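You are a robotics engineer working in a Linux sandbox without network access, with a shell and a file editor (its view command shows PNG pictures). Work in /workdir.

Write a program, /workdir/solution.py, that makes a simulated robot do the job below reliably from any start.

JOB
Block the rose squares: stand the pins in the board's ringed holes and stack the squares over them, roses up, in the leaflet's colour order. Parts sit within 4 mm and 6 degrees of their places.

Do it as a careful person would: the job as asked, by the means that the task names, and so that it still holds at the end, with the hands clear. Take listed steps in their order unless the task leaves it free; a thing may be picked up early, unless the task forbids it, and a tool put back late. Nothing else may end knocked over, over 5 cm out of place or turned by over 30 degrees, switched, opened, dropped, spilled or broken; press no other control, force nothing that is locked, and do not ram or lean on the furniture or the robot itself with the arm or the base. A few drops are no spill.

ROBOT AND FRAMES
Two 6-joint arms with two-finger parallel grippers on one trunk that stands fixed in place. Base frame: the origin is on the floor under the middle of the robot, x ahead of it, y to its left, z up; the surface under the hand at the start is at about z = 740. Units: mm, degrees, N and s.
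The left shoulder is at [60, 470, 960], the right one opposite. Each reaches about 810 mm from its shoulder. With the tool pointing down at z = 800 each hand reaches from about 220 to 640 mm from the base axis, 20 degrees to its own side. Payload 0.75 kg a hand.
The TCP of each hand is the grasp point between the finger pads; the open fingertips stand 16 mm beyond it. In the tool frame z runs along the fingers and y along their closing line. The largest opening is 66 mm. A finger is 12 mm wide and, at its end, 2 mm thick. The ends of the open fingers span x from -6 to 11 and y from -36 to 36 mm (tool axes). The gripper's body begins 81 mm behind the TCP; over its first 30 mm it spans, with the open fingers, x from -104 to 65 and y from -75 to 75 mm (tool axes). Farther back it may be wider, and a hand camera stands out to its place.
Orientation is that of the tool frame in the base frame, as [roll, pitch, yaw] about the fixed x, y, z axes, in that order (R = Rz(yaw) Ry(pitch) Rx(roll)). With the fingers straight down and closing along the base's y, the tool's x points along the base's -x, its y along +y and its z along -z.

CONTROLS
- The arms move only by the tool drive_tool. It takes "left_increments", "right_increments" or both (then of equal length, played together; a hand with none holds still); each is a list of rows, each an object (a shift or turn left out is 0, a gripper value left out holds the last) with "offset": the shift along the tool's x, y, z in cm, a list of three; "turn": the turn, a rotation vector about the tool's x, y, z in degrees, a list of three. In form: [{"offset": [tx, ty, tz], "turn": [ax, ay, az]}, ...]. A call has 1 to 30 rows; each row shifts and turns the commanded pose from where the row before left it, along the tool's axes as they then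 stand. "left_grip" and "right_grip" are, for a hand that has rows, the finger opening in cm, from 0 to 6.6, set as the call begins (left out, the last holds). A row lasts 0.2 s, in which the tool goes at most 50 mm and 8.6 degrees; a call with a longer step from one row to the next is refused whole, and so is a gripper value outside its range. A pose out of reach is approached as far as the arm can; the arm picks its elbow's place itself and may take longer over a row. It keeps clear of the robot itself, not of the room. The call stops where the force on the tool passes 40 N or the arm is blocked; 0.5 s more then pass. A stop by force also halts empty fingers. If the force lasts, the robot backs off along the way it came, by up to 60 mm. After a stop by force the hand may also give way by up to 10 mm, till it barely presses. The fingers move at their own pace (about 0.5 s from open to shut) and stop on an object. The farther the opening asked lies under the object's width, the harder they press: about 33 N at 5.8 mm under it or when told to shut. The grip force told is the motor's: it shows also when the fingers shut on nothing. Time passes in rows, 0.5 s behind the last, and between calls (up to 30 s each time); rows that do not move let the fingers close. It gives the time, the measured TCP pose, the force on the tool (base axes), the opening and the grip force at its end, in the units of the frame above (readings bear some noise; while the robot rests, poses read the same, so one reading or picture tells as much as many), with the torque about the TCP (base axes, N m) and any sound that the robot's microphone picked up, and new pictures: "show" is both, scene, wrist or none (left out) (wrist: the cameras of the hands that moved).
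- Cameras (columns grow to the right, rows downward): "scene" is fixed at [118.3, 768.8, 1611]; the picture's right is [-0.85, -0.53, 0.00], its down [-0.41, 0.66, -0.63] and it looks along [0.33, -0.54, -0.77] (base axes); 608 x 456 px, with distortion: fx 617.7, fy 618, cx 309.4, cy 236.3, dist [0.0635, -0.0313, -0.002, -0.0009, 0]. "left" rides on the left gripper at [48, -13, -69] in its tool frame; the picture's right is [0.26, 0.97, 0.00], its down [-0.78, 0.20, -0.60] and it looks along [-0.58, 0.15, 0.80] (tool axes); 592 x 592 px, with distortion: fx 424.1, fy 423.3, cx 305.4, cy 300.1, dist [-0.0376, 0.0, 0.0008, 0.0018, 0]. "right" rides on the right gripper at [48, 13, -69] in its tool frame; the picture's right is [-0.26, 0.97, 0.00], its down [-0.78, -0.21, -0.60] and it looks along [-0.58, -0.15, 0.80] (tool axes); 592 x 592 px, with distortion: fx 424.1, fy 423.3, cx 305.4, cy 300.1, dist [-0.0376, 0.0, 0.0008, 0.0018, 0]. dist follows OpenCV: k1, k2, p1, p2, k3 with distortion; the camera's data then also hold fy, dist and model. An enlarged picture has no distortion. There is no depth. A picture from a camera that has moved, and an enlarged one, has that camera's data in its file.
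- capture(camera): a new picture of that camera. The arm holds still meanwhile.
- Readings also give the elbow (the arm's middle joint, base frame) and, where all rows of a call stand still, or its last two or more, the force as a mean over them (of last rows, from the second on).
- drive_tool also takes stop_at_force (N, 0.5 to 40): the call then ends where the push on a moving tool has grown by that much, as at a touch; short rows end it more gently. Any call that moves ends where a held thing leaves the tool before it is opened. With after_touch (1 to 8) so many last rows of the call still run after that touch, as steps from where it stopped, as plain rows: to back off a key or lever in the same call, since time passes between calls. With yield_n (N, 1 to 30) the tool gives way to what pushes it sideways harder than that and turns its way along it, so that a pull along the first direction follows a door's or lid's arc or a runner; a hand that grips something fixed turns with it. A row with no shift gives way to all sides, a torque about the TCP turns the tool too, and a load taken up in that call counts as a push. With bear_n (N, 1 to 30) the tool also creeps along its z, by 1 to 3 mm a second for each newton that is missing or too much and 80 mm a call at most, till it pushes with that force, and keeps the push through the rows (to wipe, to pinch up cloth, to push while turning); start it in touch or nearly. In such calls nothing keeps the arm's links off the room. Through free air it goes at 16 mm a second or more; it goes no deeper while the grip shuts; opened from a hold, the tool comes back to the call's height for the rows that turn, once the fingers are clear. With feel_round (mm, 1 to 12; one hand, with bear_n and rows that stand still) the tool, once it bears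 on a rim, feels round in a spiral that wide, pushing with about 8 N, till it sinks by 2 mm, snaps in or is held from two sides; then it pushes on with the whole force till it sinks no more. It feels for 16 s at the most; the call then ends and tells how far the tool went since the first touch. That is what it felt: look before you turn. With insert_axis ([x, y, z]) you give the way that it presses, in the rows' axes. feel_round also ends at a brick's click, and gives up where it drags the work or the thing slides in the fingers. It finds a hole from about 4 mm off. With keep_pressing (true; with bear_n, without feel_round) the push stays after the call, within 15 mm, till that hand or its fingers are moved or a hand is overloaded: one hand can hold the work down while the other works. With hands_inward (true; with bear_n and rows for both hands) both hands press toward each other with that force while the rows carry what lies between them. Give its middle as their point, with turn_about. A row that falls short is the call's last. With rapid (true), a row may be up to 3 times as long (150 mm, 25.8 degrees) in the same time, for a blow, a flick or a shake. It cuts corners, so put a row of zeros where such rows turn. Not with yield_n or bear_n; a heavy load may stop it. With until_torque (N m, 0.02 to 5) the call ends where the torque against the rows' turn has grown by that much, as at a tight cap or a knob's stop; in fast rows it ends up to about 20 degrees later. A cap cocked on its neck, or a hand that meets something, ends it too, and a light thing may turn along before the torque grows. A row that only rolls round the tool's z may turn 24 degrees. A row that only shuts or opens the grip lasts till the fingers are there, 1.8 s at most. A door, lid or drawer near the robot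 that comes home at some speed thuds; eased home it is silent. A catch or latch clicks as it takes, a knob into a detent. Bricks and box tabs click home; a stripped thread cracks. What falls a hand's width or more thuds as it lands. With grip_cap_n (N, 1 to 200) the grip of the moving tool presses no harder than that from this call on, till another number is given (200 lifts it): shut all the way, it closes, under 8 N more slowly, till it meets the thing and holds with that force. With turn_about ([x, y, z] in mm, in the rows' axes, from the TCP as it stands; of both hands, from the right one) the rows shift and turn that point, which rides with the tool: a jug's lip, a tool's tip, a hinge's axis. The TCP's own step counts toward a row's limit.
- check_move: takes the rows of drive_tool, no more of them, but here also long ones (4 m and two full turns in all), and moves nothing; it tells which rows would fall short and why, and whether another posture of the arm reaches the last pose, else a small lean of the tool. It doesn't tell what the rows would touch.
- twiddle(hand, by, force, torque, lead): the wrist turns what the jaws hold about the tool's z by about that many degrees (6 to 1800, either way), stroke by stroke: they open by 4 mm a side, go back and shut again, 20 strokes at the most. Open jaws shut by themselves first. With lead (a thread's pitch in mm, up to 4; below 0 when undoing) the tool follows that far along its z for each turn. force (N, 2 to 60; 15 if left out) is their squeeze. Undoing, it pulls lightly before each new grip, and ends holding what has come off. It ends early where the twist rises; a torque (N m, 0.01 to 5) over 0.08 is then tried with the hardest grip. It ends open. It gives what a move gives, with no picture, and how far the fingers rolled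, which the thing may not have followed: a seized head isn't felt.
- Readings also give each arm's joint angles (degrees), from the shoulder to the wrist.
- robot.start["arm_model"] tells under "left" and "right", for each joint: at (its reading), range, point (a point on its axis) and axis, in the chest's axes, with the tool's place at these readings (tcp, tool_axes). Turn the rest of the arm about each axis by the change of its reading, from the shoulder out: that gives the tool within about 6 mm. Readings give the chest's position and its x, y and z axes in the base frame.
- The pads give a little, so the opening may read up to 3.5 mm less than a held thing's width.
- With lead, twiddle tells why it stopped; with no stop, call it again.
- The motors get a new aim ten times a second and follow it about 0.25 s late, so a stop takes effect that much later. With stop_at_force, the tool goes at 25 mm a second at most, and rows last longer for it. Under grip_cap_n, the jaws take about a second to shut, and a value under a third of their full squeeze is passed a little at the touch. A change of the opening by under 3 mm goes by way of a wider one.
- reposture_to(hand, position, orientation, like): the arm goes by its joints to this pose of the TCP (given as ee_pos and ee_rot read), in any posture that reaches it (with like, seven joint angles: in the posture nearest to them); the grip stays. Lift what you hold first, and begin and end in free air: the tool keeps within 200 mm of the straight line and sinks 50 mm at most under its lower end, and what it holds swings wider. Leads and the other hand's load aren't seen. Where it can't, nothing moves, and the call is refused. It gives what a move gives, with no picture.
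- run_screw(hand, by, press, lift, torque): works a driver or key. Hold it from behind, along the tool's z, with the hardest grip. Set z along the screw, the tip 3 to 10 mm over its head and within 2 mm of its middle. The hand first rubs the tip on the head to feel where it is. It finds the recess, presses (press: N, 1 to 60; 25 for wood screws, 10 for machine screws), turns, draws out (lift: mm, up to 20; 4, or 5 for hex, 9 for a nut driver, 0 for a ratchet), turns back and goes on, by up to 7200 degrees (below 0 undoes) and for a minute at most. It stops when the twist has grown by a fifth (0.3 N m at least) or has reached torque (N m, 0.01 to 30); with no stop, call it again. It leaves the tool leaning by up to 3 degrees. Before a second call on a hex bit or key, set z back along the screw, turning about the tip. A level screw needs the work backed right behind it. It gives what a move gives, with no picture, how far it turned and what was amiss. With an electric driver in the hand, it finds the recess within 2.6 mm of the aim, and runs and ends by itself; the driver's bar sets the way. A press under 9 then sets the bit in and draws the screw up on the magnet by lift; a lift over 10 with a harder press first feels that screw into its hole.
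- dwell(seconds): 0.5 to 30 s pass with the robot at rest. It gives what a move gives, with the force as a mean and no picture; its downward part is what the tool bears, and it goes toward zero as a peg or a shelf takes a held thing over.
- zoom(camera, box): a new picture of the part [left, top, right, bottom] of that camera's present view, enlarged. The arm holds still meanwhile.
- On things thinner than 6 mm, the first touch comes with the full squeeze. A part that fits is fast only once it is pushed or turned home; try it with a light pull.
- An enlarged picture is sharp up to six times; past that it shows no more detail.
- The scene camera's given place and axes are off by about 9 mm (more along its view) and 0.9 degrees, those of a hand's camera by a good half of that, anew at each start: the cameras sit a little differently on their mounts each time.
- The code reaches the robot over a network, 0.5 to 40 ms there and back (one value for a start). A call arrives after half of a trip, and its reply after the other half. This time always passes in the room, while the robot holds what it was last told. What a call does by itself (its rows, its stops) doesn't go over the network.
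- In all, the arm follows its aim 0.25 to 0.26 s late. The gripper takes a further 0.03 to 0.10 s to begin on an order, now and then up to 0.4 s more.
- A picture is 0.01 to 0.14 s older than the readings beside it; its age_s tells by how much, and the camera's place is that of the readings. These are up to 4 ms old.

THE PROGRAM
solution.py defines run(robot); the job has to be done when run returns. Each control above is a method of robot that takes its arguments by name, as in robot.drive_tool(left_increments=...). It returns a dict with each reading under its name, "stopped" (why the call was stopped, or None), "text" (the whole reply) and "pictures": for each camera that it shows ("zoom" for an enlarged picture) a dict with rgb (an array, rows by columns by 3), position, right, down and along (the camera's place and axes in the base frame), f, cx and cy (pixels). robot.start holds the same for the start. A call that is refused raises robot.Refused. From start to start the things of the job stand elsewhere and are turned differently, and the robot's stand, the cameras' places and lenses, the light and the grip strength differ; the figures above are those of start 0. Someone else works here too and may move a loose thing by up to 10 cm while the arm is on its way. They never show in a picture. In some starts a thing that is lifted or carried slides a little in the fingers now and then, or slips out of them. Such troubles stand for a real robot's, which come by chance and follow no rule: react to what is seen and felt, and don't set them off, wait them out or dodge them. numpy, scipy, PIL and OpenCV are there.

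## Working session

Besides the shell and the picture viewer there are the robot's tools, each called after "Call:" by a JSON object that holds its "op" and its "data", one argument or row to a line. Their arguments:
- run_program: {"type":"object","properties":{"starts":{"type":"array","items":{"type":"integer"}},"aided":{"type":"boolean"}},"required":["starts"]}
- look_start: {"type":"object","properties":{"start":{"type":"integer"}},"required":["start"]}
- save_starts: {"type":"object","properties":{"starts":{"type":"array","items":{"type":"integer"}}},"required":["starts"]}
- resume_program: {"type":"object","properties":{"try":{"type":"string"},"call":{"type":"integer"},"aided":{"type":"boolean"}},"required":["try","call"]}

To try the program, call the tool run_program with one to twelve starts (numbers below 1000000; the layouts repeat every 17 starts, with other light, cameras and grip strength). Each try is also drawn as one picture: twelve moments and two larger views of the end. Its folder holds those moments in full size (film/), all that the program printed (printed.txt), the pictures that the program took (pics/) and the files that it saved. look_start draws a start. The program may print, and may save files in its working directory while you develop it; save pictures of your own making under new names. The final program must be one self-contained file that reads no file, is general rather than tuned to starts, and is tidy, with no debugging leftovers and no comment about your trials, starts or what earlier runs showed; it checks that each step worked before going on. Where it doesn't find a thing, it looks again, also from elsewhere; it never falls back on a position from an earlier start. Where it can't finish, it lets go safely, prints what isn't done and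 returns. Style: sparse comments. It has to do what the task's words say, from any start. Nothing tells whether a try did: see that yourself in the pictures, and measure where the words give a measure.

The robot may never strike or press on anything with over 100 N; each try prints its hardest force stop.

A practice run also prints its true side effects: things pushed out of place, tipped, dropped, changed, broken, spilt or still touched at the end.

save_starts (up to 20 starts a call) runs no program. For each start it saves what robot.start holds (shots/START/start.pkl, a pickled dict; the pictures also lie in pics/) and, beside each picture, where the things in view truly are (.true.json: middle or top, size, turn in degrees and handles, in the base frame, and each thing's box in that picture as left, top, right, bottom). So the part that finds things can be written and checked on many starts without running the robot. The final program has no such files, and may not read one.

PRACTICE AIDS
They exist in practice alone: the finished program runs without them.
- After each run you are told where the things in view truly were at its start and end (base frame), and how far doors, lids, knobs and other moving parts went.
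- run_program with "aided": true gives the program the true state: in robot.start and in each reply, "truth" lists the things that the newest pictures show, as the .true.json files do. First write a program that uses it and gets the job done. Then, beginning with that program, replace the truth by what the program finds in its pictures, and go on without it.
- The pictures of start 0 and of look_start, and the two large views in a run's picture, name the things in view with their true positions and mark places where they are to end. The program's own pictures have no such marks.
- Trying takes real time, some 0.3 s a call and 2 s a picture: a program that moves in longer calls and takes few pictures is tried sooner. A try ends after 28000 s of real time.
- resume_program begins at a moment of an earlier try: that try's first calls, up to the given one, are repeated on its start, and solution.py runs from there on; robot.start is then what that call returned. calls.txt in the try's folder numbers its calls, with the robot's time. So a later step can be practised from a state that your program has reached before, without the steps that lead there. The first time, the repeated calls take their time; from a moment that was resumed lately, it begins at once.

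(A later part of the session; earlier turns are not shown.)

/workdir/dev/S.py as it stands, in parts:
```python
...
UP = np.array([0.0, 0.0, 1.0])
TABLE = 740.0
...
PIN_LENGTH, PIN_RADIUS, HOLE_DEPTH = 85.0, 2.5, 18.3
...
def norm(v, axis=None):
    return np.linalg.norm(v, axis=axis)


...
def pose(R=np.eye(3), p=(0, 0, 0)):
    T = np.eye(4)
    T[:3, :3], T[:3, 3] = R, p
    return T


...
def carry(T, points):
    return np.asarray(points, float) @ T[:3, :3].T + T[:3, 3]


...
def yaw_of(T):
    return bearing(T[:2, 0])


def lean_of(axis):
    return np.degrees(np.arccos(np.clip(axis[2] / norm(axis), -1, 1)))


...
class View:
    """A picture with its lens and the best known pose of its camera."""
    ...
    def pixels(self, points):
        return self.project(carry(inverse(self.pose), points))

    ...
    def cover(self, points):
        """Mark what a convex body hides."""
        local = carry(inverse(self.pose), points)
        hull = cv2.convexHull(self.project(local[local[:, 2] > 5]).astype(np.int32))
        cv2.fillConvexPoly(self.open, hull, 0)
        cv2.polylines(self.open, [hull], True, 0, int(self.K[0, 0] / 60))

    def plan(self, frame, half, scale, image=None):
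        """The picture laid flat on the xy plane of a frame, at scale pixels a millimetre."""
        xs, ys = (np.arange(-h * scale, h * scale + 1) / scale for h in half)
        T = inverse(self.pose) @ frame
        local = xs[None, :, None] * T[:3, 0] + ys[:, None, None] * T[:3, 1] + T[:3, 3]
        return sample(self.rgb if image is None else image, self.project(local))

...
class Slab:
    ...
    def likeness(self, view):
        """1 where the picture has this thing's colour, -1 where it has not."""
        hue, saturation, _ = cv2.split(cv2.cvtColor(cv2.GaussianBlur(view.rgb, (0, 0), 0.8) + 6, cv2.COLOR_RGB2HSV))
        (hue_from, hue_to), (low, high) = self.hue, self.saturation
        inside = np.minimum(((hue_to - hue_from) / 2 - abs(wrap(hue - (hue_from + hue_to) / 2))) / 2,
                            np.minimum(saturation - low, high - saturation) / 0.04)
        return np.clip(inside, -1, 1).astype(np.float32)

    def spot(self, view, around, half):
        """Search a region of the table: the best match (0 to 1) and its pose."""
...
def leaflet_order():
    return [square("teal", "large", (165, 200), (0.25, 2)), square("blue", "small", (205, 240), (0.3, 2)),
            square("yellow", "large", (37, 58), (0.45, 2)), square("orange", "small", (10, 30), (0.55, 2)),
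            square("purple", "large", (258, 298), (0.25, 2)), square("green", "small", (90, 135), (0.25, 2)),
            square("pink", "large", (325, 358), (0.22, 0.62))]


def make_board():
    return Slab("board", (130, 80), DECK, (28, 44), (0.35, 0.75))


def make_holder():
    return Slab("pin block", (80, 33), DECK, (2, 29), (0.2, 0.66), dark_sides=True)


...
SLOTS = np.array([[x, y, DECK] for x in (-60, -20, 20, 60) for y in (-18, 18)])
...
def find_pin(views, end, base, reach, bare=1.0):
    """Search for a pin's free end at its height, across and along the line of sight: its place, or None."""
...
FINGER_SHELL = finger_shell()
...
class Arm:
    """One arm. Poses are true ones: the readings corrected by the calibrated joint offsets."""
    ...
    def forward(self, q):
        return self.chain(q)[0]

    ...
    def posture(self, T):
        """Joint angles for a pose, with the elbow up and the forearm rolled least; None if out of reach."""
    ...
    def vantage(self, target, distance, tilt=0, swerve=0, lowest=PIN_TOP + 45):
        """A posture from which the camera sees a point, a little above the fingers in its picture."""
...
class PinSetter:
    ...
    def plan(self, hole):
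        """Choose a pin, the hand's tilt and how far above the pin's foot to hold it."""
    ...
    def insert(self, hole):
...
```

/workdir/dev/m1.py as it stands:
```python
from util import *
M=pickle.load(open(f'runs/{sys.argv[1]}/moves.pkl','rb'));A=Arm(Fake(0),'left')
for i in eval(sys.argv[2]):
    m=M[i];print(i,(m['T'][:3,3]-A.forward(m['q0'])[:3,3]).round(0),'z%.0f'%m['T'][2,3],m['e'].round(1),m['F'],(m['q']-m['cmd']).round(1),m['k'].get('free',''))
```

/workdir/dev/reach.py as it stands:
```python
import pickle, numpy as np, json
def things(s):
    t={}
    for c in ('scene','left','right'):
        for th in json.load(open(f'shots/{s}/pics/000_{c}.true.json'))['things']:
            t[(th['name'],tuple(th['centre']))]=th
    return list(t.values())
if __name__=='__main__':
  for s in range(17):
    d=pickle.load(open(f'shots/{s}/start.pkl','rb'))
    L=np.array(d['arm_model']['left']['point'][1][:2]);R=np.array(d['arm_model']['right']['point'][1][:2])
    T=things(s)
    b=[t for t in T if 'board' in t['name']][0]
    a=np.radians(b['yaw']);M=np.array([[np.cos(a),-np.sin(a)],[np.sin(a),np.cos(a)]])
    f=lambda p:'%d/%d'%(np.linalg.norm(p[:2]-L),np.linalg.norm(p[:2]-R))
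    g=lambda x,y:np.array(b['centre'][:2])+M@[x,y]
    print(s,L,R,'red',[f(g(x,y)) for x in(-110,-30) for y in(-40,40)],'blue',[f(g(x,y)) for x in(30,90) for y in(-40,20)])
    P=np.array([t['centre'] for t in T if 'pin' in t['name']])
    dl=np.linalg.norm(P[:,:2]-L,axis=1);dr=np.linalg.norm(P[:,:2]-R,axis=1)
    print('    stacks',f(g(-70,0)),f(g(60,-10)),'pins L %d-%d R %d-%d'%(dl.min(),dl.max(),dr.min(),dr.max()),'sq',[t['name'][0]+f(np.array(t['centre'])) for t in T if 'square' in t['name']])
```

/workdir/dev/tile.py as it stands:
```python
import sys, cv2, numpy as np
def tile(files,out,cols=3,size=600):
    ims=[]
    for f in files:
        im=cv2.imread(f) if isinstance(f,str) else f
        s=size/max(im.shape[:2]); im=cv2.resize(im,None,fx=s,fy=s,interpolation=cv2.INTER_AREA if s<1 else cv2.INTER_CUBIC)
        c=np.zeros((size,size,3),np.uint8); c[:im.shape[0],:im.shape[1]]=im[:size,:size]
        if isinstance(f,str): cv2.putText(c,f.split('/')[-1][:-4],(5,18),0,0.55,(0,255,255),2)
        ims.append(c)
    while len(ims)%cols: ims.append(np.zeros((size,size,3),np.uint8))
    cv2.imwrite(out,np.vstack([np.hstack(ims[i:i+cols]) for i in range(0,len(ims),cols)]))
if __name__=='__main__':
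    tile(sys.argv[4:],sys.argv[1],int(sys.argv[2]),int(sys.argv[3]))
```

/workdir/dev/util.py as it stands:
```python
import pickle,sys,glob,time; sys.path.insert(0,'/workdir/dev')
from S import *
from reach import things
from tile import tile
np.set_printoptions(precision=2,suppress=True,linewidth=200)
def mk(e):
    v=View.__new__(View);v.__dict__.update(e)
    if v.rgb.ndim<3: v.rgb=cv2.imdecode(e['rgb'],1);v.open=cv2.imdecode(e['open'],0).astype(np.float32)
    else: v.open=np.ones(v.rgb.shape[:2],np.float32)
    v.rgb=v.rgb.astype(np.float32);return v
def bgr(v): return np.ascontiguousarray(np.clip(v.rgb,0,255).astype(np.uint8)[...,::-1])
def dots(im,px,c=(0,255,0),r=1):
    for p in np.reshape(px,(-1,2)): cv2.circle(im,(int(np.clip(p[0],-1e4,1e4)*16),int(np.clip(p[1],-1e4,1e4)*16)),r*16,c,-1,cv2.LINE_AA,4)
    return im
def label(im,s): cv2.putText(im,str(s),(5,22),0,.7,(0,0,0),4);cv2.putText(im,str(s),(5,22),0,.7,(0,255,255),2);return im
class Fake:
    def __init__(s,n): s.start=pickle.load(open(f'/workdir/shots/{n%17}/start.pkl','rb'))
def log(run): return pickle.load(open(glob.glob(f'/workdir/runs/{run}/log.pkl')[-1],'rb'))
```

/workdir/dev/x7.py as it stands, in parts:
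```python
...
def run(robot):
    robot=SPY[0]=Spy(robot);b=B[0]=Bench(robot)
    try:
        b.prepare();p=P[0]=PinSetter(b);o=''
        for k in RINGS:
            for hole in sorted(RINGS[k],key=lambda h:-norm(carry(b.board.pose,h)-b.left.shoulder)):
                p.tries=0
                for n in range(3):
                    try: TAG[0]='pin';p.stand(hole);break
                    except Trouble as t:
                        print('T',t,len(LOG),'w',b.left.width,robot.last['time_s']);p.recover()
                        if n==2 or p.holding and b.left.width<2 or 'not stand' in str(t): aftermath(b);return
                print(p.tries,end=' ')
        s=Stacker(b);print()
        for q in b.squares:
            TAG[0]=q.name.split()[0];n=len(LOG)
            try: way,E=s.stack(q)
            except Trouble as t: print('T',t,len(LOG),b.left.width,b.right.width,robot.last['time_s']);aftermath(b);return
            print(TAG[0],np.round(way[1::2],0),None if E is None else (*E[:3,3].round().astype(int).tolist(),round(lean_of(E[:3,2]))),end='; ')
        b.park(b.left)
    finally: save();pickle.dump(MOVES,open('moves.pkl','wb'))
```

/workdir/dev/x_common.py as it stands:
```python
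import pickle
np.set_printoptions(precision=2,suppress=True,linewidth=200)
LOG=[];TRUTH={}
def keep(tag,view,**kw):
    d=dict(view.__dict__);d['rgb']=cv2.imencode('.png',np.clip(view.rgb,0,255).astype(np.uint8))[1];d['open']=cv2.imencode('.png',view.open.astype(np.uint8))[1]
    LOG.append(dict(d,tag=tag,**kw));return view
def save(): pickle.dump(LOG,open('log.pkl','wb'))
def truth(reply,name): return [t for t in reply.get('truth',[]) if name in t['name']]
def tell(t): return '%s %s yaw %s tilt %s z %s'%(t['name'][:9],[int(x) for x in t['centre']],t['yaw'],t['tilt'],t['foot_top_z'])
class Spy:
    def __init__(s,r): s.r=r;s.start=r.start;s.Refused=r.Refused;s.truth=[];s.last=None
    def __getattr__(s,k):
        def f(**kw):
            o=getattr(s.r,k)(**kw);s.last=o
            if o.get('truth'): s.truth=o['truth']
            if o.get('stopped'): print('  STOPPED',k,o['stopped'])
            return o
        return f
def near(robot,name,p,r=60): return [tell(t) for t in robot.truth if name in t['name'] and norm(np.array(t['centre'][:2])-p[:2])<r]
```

```bash
cd /workdir && sed -i "s/robot.last\['time_s'\]/robot.time/g" dev/x7.py && sed -i "s/if o.get('truth'): s.truth=o\['truth'\]/if o.get('truth'): s.truth=o['truth']\n            s.time=o.get('time_s',s.__dict__.get('time'))/" dev/x_common.py && cat > dev/last.py <<'E'
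from util import *
ims=[]
for run,idx in eval(sys.argv[1]):
    L=log(run)
    for i in idx:
        e=L[i];v=mk(e);im=bgr(v);o=''
        for name,g,T,sup in e.get('fits',[]):
            q={s.name:s for s in leaflet_order()+[make_holder(),make_board()]}[name]
            dots(im,v.pixels(carry(g if T is None else T,q.points+q.thickness*UP)),(0,255,0) if T is not None else (255,0,255));o+=' %s %s %s'%(name,g[:3,3].round(),sup)
        print(run,i%len(L),e['tag'],e.get('width'),o);ims.append(label(im,'%s %d'%(run[4:],i%len(L))))
tile(ims,'dev/t.png',int(sys.argv[2]),int(sys.argv[3]))
E
python3 dev/last.py "[('017_start1',[-8,-7,-2]),('017_start8',[-3,-2,-1]),('017_start10',[-2,-1])]" 4 450
```

```text
017_start1 119 orange 65.5  orange square [242.  58. 740.] [0.0]
017_start1 120 scene None 
017_start1 125 orange 65.5  orange square [250.  82. 740.] [0.0]
017_start8 114 orange 65.6  orange square [362. 515. 740.] [0.9]
017_start8 115 orange 55.4  orange square [364. 515. 735.] [0.9]
017_start8 116 orange 0.0 
017_start10 22 pin 65.9  pin block [308. 188. 740.] [0.77]
017_start10 23 pin 20.2 
```

View /workdir/dev/t.png

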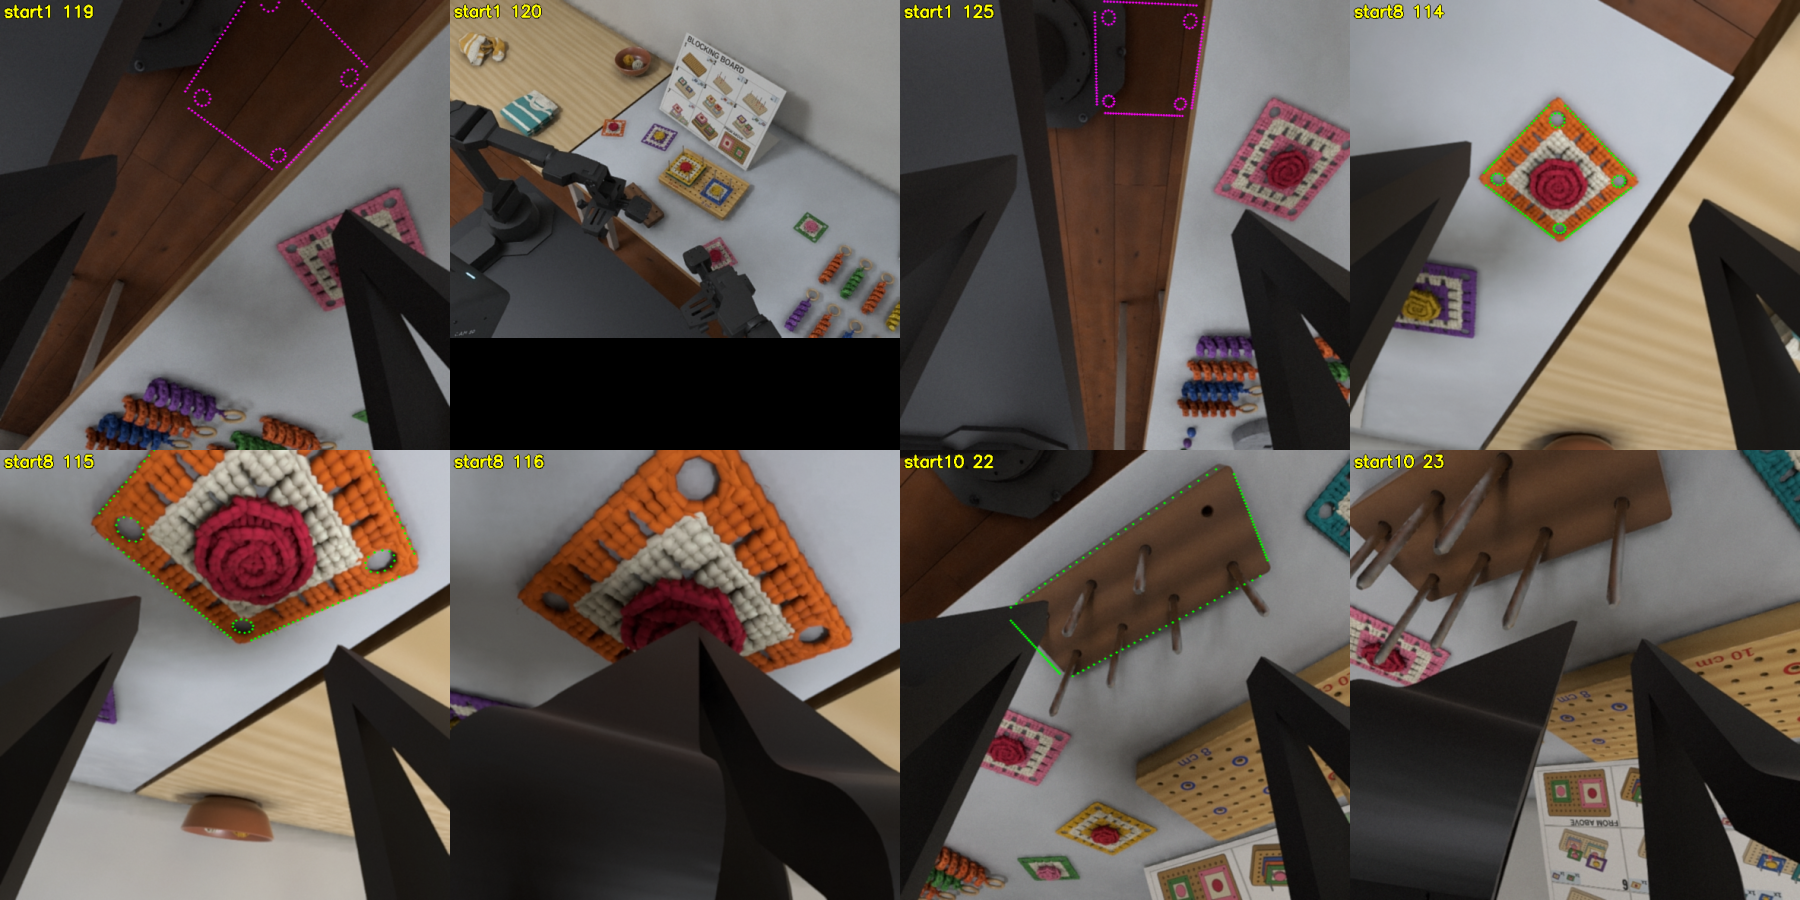

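```bash
cd /workdir && python3 dev/m1.py 017_start8 "range(-6,0)"; tail -12 runs/017_start8/calls.txt | cut -c1-260; python3 - <<'E'
import sys;sys.path.insert(0,'dev')
from util import *
L=log('017_start10');e=L[23];v=mk(e);im=bgr(v)
for s in SLOTS[4:]:
    foot=carry(e['holder'],s-HOLE_DEPTH*UP);top=foot+PIN_LENGTH*UP
    f=find_pin([v],top,foot+HOLE_DEPTH*UP,(9,9));print(s,top,None if f is None else f-top,np.round(find_pin.last,2))
    dots(im,v.pixels(np.array([top,foot+HOLE_DEPTH*UP])),(0,0,255),1)
    if f is not None: dots(im,v.pixels(f[None]),(0,255,0),1)
print(e['tool'][:3,3])
cv2.imwrite('dev/t.png',cv2.resize(im[:260,:450],None,fx=3,fy=3,interpolation=cv2.INTER_CUBIC))
L=log('017_start1');q=leaflet_order()[3]
for i,e in enumerate(L):
    if e['tag']=='scene' and i<121:
        v=mk(e);s,T=q.spot(v,(480,80),(300,600));s2,T2=q.spot(v,(552,599),(80,80));print(i,round(s,2),T[:2,3],round(s2,2),T2[:2,3])
A=Arm(Fake(0),'left');M=pickle.load(open('runs/017_start8/moves.pkl','rb'))
for m in M[-5:]: print(m['q'],A.posture(m['T']))
print(A.limits)
E
```

```text
-6 [ -2.  -1. -18.] z766 [ 2.3  0.5 17.7] [-5.1, -2.8, 3.8] [ -0.7  -3.9  -1.7 -51.6   8.6  50.7] 
-5 [ -2.  -1. -18.] z766 [ 1.   7.2 19.7] [5.0, -0.2, 5.6] [ -1.4  -4.4  -2.2 -17.5  10.7  16.5] 
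-4 [ -1.  -8. -20.] z766 [-4.6  0.8 13.6] [0.8, 0.0, -1.6] [ -1.3  -3.6  -1.8 -40.7  11.1  39.3] 
-3 [  4.  -1. -14.] z766 [-4.2  1.6 14.7] [1.4, -0.5, 1.1] [ -1.2  -3.9  -1.7 -35.1  10.7  33.7] 
-2 [  4.  -2. -15.] z766 [-7.1  0.7 13. ] [-4.9, 1.3, -0.6] [ -1.3  -3.8  -1.4 -36.6  10.5  35. ] 
-1 [  6.  -1. -19.] z760 [-9.1 -1.9 10.9] [3.6, -0.3, -2.0] [ -1.4  -3.6  -1.5 -60.3  11.4  58.7] False
540 680.0 s dwell
541 680.0 s capture
542 681.2 s drive_tool
543 682.0 s drive_tool
544 683.3 s drive_tool
545 684.9 s drive_tool
546 686.5 s drive_tool
547 688.1 s drive_tool
548 690.8 s drive_tool
549 691.5 s drive_tool
550 692.5 s dwell
551 692.5 s capture
[ 20. -18.  25.] [323.24 204.15 831.37] [-1.78 -0.5   0.  ] [0.69 0.67]
[20. 18. 25.] [287.25 204.97 831.37] [-1.15 -0.57  0.  ] [0.88 0.52]
[ 60. -18.  25.] [324.15 244.14 831.37] None [0.8 0.3]
[60. 18. 25.] [288.16 244.96 831.37] None [0.23 0.06]
[323.94 244.45 862.33]
0 0.62 [265.  -12.5] 0.35 [577.  581.5]
13 0.28 [577.5 575. ] 0.26 [577.  576.5]
14 0.57 [242.5  17.5] 0.39 [549.5 601.5]
77 0.58 [242.5  12.5] 0.39 [549.5 601.5]
87 0.59 [242.5  12.5] 0.39 [549.5 601.5]
92 0.58 [242.5  20. ] 0.39 [549.5 601.5]
102 0.57 [242.5  12.5] 0.39 [549.5 601.5]
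106 0.58 [242.5  12.5] 0.39 [549.5 601.5]
116 0.58 [242.5  12.5] 0.39 [549.5 601.5]
120 0.58 [242.5  12.5] 0.39 [549.5 601.5]
[ -9.66   9.97 146.44 -12.87   1.39  17.44] [ -6.25  14.98 148.61  22.39  -9.03 -14.76]
[ -8.32  10.83 146.8  -26.89   1.74  32.16] [ -6.25  14.98 148.61  22.39  -9.03 -14.76]
[ -8.64  10.58 147.02 -24.74   1.26  29.62] [ -6.25  14.98 148.61  22.39  -9.03 -14.76]
[ -8.62  10.71 147.42 -25.58   1.01  30.3 ] [ -6.25  14.98 148.61  22.39  -9.03 -14.76]
[ -8.21  12.55 147.17 -47.02   0.54  52.33] [ -6.25  16.57 148.52  19.27 -10.44 -11.59]
[[-175.  175.]
 [-104.   70.]
 [   2.  178.]
 [-175.  175.]
 [-105.  126.]
 [-175.  175.]]
```

View /workdir/dev/t.png

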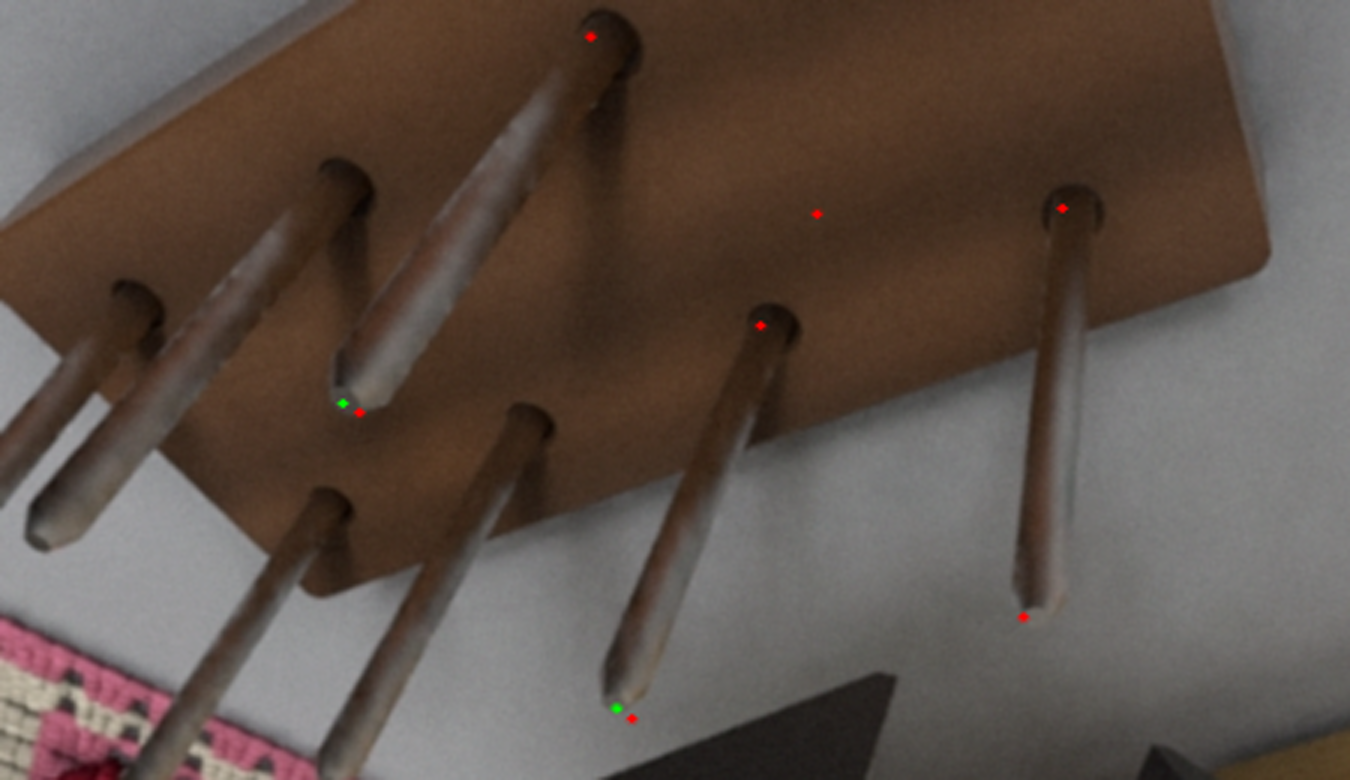

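```bash
cd /workdir && python3 - <<'E'
import sys;sys.path.insert(0,'dev')
from util import *
A=Arm(Fake(0),'left')
for r in sorted(glob.glob('runs/01[67]_*')):
    M=pickle.load(open(r+'/moves.pkl','rb'))
    p=np.array([m['q'][4] for m in M]);e=np.array([norm(m['e']) for m in M])
    print(r[5:],len(M),'pitch pct',np.percentile(p,[0,5,25,50]).round(0),'err pct',np.percentile(e,[50,90,99,100]).round(1))
    for i,m in enumerate(M):
        if (e[i]>6 or m['q'][4]*m['q0'][4]<0) and 'start8' not in r: print('    ',i,m['T'][:3,3].round(),m['e'].round(0),m['q0'][3:5].round(),m['q'][3:5].round(),m['k'].get('loose',''))
E
```

```text
016_start0 215 pitch pct [-8.  8. 29. 39.] err pct [1.4 2.7 5.1 8. ]
     4 [303. 200. 842.] [-1. -1.  0.] [1. 1.] [ 0. -3.] 
     9 [301. 205. 921.] [ 0. -0. -0.] [ 3. -2.] [ 3. 16.] True
     73 [550. 181. 838.] [ 2. -1.  5.] [ 0. 45.] [-0. 43.] True
     82 [550. 181. 836.] [ 5. -1.  6.] [-0. 42.] [-0. 39.] True
016_start4 336 pitch pct [-19.  15.  36.  45.] err pct [1.5 2.9 4.2 6.7]
     124 [554.  94. 839.] [ 2. -0.  6.] [ 0. 54.] [ 0. 53.] True
     224 [394. -62. 897.] [-1.  0.  2.] [-103.   10.] [-137.  -19.] True
     244 [362. 459. 793.] [-2.  0. -0.] [-0. 19.] [-3. -2.] 
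     250 [361. 457. 877.] [-0.  1.  0.] [ 2. -8.] [ 0. 20.] True
017_start1 256 pitch pct [ 4. 14. 25. 39.] err pct [ 1.7  3.   6.2 10.7]
     36 [597. 302. 833.] [ 4. -1. 10.] [ 0. 47.] [-0. 45.] True
     49 [596. 303. 836.] [ 2. -1.  7.] [ 0. 39.] [ 0. 38.] True
     151 [533.  97. 827.] [ 4. -3.  5.] [-0. 51.] [-0. 50.] True
017_start10 20 pitch pct [13. 16. 25. 40.] err pct [1.3 2.2 3.2 3.3]
017_start3 314 pitch pct [-21.   9.  30.  40.] err pct [1.3 2.3 3.7 5.9]
     180 [356. 263. 774.] [ 0. -0.  0.] [-5.  7.] [  7. -18.] 
     183 [356. 263. 897.] [-0.  0.  1.] [  7. -14.] [ 6. 11.] True
017_start5 324 pitch pct [-5. 10. 30. 42.] err pct [1.4 2.4 4.9 7.2]
     112 [588. 102. 839.] [ 2. -3.  6.] [ 0. 45.] [ 1. 44.] True
     216 [ 573. -100.  874.] [ 0. -1. -6.] [-2. 43.] [-2. 55.] True
     310 [360. 312. 768.] [ 0.  0. -0.] [-2.  3.] [ 2. -4.] 
     313 [360. 314. 876.] [1. 1. 1.] [ 6. -2.] [ 3. 22.] True
017_start7 293 pitch pct [-15.  20.  32.  41.] err pct [1.2 2.4 3.8 4.8]
     158 [320. 451. 795.] [ 1. -2. -0.] [ 6. 21.] [-2. -5.] 
     163 [319. 451. 877.] [-0.  0.  1.] [-15. -12.] [-7. 22.] True
017_start8 246 pitch pct [-7.  2. 27. 39.] err pct [ 1.5  3.1 16.7 20.9]
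```

```bash
cd /workdir && cat > dev/moved.py <<'E'
from util import *
# list jumps of things between pictures (squares and board), by the truth
for run in sys.argv[1:]:
    L=log(run);known=[];print(run)
    for i,e in enumerate(L):
        for t in e.get('truth',[]):
            if 'pin' in t['name']: continue
            c=np.array(t['centre']);same=[k for k in known if k[0]==t['name'] and norm(k[1]-c)<2.5]
            if not same:
                if i and (c[2]<750 or 'board' in t['name']): print('  ',i,e['tag'],e.get('side'),t['name'][:5],c,t['yaw'],t['tilt'])
                known.append((t['name'],c))
    H=[(i,e['holder'][:2,3]) for i,e in enumerate(L) if e.get('holder') is not None]
    for a,b in zip(H,H[1:]):
        if norm(a[1]-b[1])>8: print('   holder',b[0],a[1].round(),b[1].round())
E
python3 dev/moved.py 017_start8 017_start1 017_start3 017_start5 017_start7
```

```text
017_start8
   86 scene None small [379.  27. 747.] 77.0 0
   101 scene None large [ 384. -101.  747.] -128.0 0
   106 yellow left large [ 388. -105.  747.] -125.0 0
   holder 16 [352. 212.] [393. 207.]
   holder 72 [393. 206.] [352. 210.]
017_start1
   92 scene None small [315. 110. 747.] 166.0 0
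017_start3
   89 scene None large [367. 266. 747.] 120.0 0
   94 scene None small [344. -68. 747.] -155.0 0
   107 syellow right large [ 612. -120.  749.] -173.0 0
   109 scene None large [355. -67. 747.] -179.0 0
   144 scene None small [344. -58. 747.] 90.0 0
017_start5
   99 scene None large [368. 319. 747.] 92.0 0
   104 scene None large [395.  -9. 747.] -74.0 0
   139 scene None small [387.  11. 747.] -103.0 0
   154 pink left large [371. 322. 748.] 92.0 0
017_start7
   86 scene None small [354.  28. 747.] -166.0 0
   131 scene None small [334.  27. 747.] 0.0 0
   146 pink left large [362. -93. 749.] 88.0 1
```

```bash
cd /workdir && python3 dev/last.py "[('017_start8',range(96,108))]" 4 450 | cut -c1-110
```

```text
017_start8 96 scene None 
017_start8 97 syellow 66.0  yellow square [ 572. -110.  740.] [0.85]
017_start8 98 syellow 56.1  yellow square [ 574. -109.  738.] [0.89]
017_start8 99 syellow 36.4  yellow square [ 574. -110.  738.] [0.92]
017_start8 100 syellow 36.4  yellow square [401.  19. 852.] [0.92]
017_start8 101 scene None 
017_start8 102 yellow 66.0 
017_start8 103 yellow 66.0 
017_start8 104 yellow 66.0  yellow square [408.  15. 740.] [0.84]
017_start8 105 yellow 56.1  yellow square [408.  14. 739.] [0.78]
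017_start8 106 yellow 36.4  yellow square [407.  13. 741.] [0.78]
017_start8 107 yellow 36.4  yellow square [561. 230. 855.] [0.75, 0.4, 0.51, 0.0, 0.39, 0.0, 0.0, 0.0, 0.0]
```

View /workdir/dev/t.png

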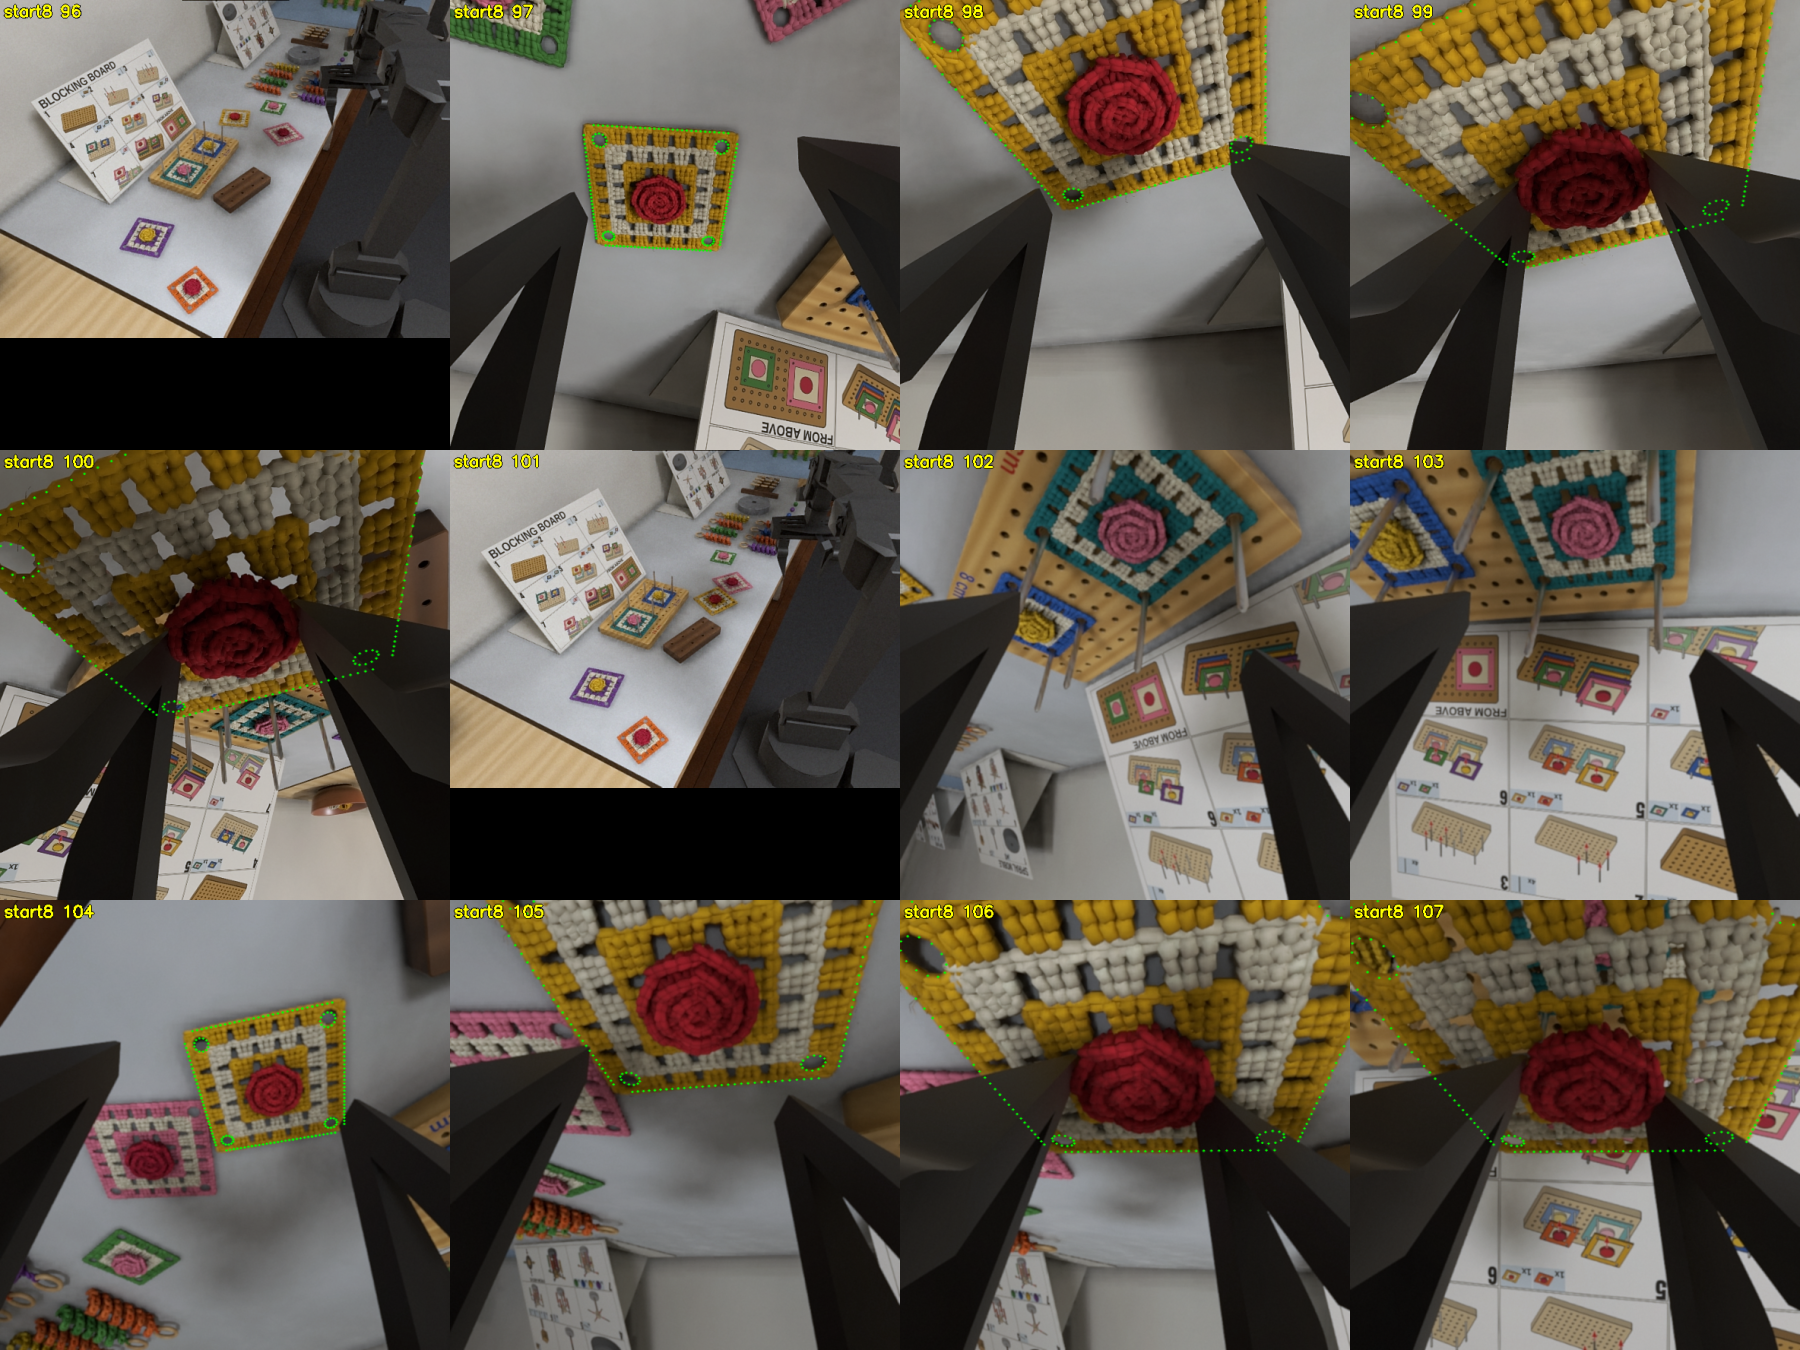

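```bash
cd /workdir
python3 - <<'E'
import sys;sys.path.insert(0,'dev')
from util import *
ims=[]
for run,i,q in (('017_start1',14,leaflet_order()[3]),('017_start8',96,make_holder()),('017_start8',96,leaflet_order()[6])):
    v=mk(log(run)[i]);fr=pose(p=[480,80,TABLE+.7*q.thickness]);s,T=q.spot(v,(480,80),(300,600));print(s,T[:2,3],yaw_of(T))
    a=np.clip(v.plan(fr,(300,600),.7),0,255).astype(np.uint8)[...,::-1].copy();b=cv2.cvtColor((v.plan(fr,(300,600),.7,q.likeness(v))*127+128).astype(np.uint8),cv2.COLOR_GRAY2BGR)
    dots(a,(carry(T,q.points)[:,:2]-[180,-520])*.7);ims+=[a,b]
cv2.imwrite('dev/t.png',np.hstack(ims[:5]))
E
```

```text
0.5660646557807922 [242.5  17.5] 0.0
0.9934098720550537 [352.5 210. ] 70.0
0.787645161151886 [345. -95.] 52.50000000000001
```

View /workdir/dev/t.png

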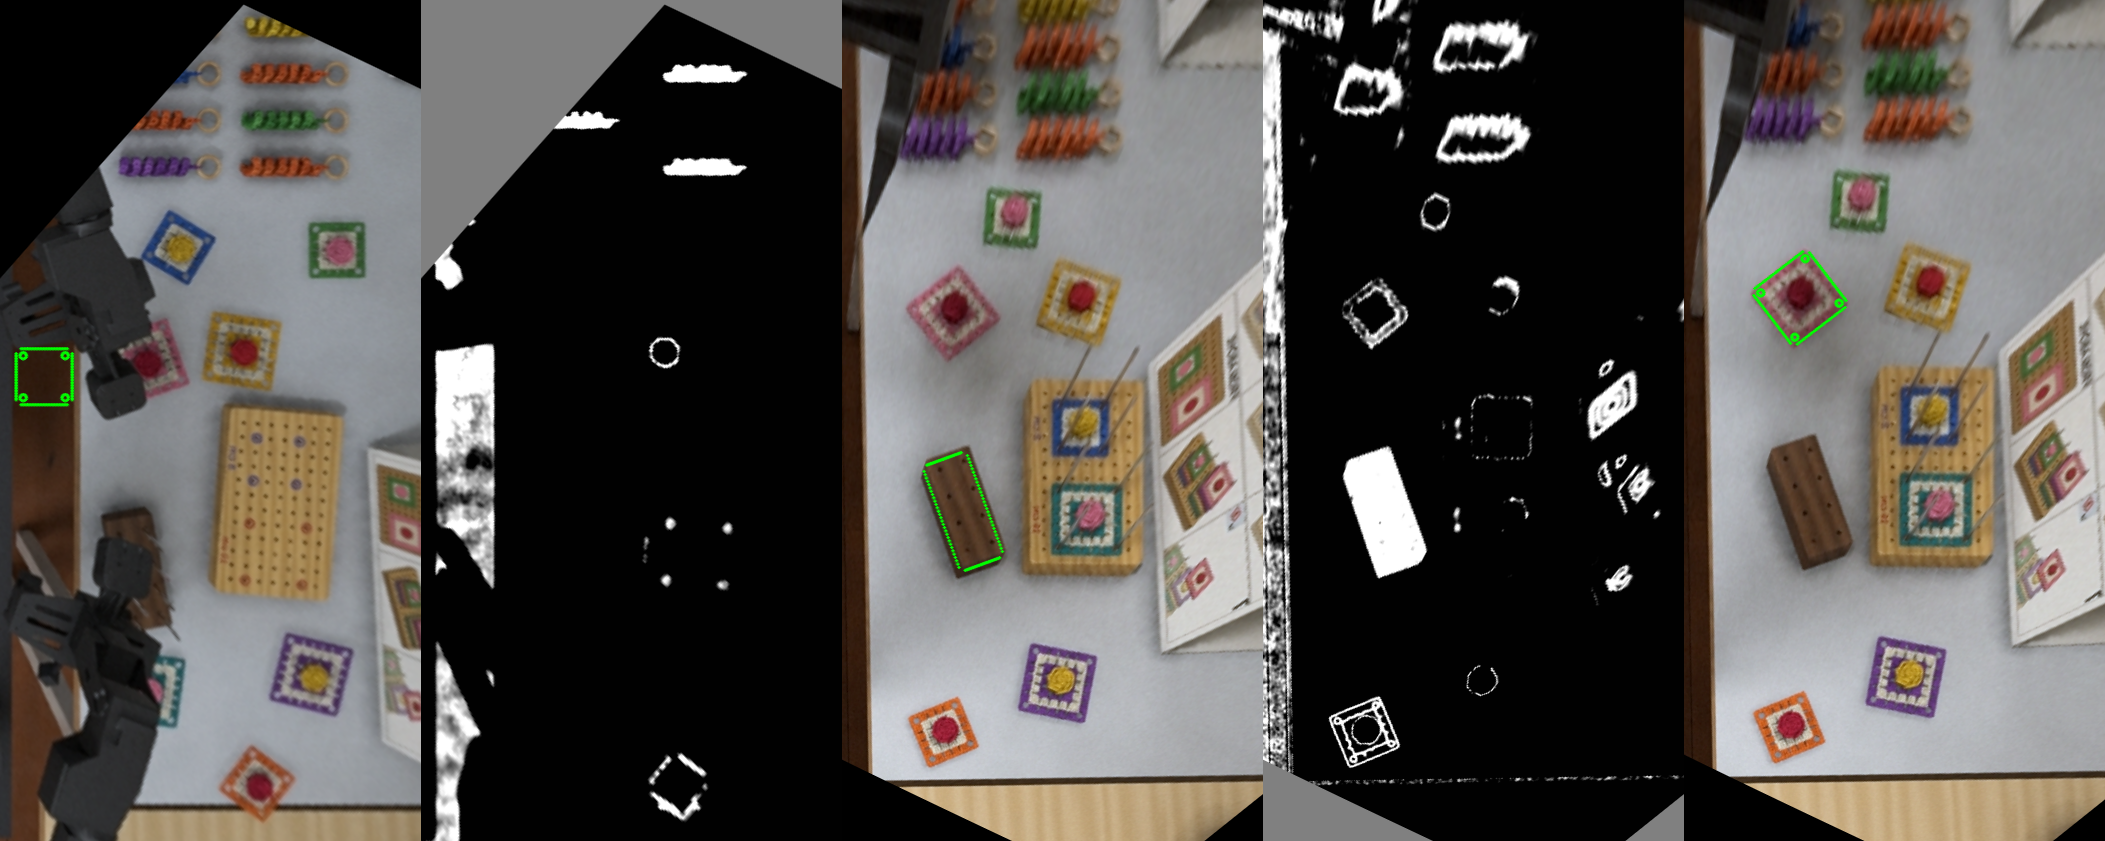

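```bash
cd /workdir && cat > dev/cov.py <<'E'
from util import *
A={s:Arm(Fake(0),s) for s in('left','right')}
def vw(a,p,d,sw=0):
    q=a.vantage(np.array([*p,TABLE]),d,swerve=sw)
    if q is None: return None
    v=View(Fake(0).start['pictures'][a.side]);T=a.forward(q);v.pose=T@a.mount
    for side in(-1,1): v.cover(carry(T,(FINGER_SHELL+[0,33,0])*[1,side,1])[FINGER_SHELL[:,2]>-62])
    print(a.side,p,d,T[:3,3].round(),round(lean_of(-T[:3,2])),q.round());return v
P=eval(sys.argv[1]);ims=[]
for d,sw in eval(sys.argv[2]):
    best=0;cnt=0
    for p in P:
        v=vw(A['left' if p[1]>0 else 'right'],p,d,sw)
        if v is None: print('none',p);continue
        o=v.plan(pose(p=[520,150,TABLE]),(280,550),.5,v.open);cnt=cnt+o;best=np.maximum(best,cv2.blur(o,(55,55),borderType=cv2.BORDER_REPLICATE))
    ims+=[(np.clip(cnt/3,0,1)*255).astype(np.uint8),((best>.75)*155+(best>.95)*100).astype(np.uint8)]
cv2.imwrite('dev/t.png',np.hstack([np.pad(i,4,constant_values=128) for i in ims]))
E
python3 dev/cov.py "[(420,150),(640,150),(420,480),(640,480),(420,-170),(640,-170)]" "[(430,0),(340,25),(340,-25)]"
```

```text
left (420, 150) 430 [ 322.  199. 1071.] 0 [46.  3. 84. -0. 93.  4.]
left (640, 150) 430 [ 504.  193. 1058.] 6 [32. 33. 42. -0. 99.  3.]
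left (420, 480) 430 [ 315.  449. 1071.] 0 [  5. -19. 108.  -0.  92.   6.]
left (640, 480) 430 [ 535.  450. 1071.] 0 [  2.  25.  52.  -0. 103.   3.]
right (420, -170) 430 [ 322. -215. 1072.] 0 [44.  1. 86.  0. 92.  4.]
right (640, -170) 430 [ 504. -209. 1059.] 6 [31. 30. 47. -0. 97.  3.]
left (420, 150) 340 [344. 152. 987.] 0 [48. 14. 86. -0. 80. 32.]
left (640, 150) 340 [515. 139. 967.] 12 [38. 37. 53. -7. 80. 35.]
left (420, 480) 340 [363. 429. 987.] 0 [  8.  -8. 113.  -0.  75.  34.]
left (640, 480) 340 [582. 430. 987.] 0 [ 4. 36. 50. -0. 94. 30.]
right (420, -170) 340 [ 372. -227.  988.] 0 [ 38.   8.  94.   0.  78. -27.]
right (640, -170) 340 [ 565. -236.  979.] 6 [ 24.  40.  45.   3.  90. -28.]
left (420, 150) 340 [373. 210. 987.] 0 [ 40.  10.  91.  -0.  79. -27.]
left (640, 150) 340 [558. 229. 973.] 9 [ 24.  37.  53.   4.  83. -30.]
left (420, 480) 340 [345. 491. 987.] 0 [ -4. -12. 117.  -0.  75. -28.]
left (640, 480) 340 [565. 492. 987.] 0 [ -3.  31.  59.  -0.  90. -27.]
right (420, -170) 340 [ 345. -170.  988.] 0 [46. 12. 89.  0. 80. 32.]
right (640, -170) 340 [ 529. -155.  973.] 9 [36. 40. 46. -5. 86. 33.]
```

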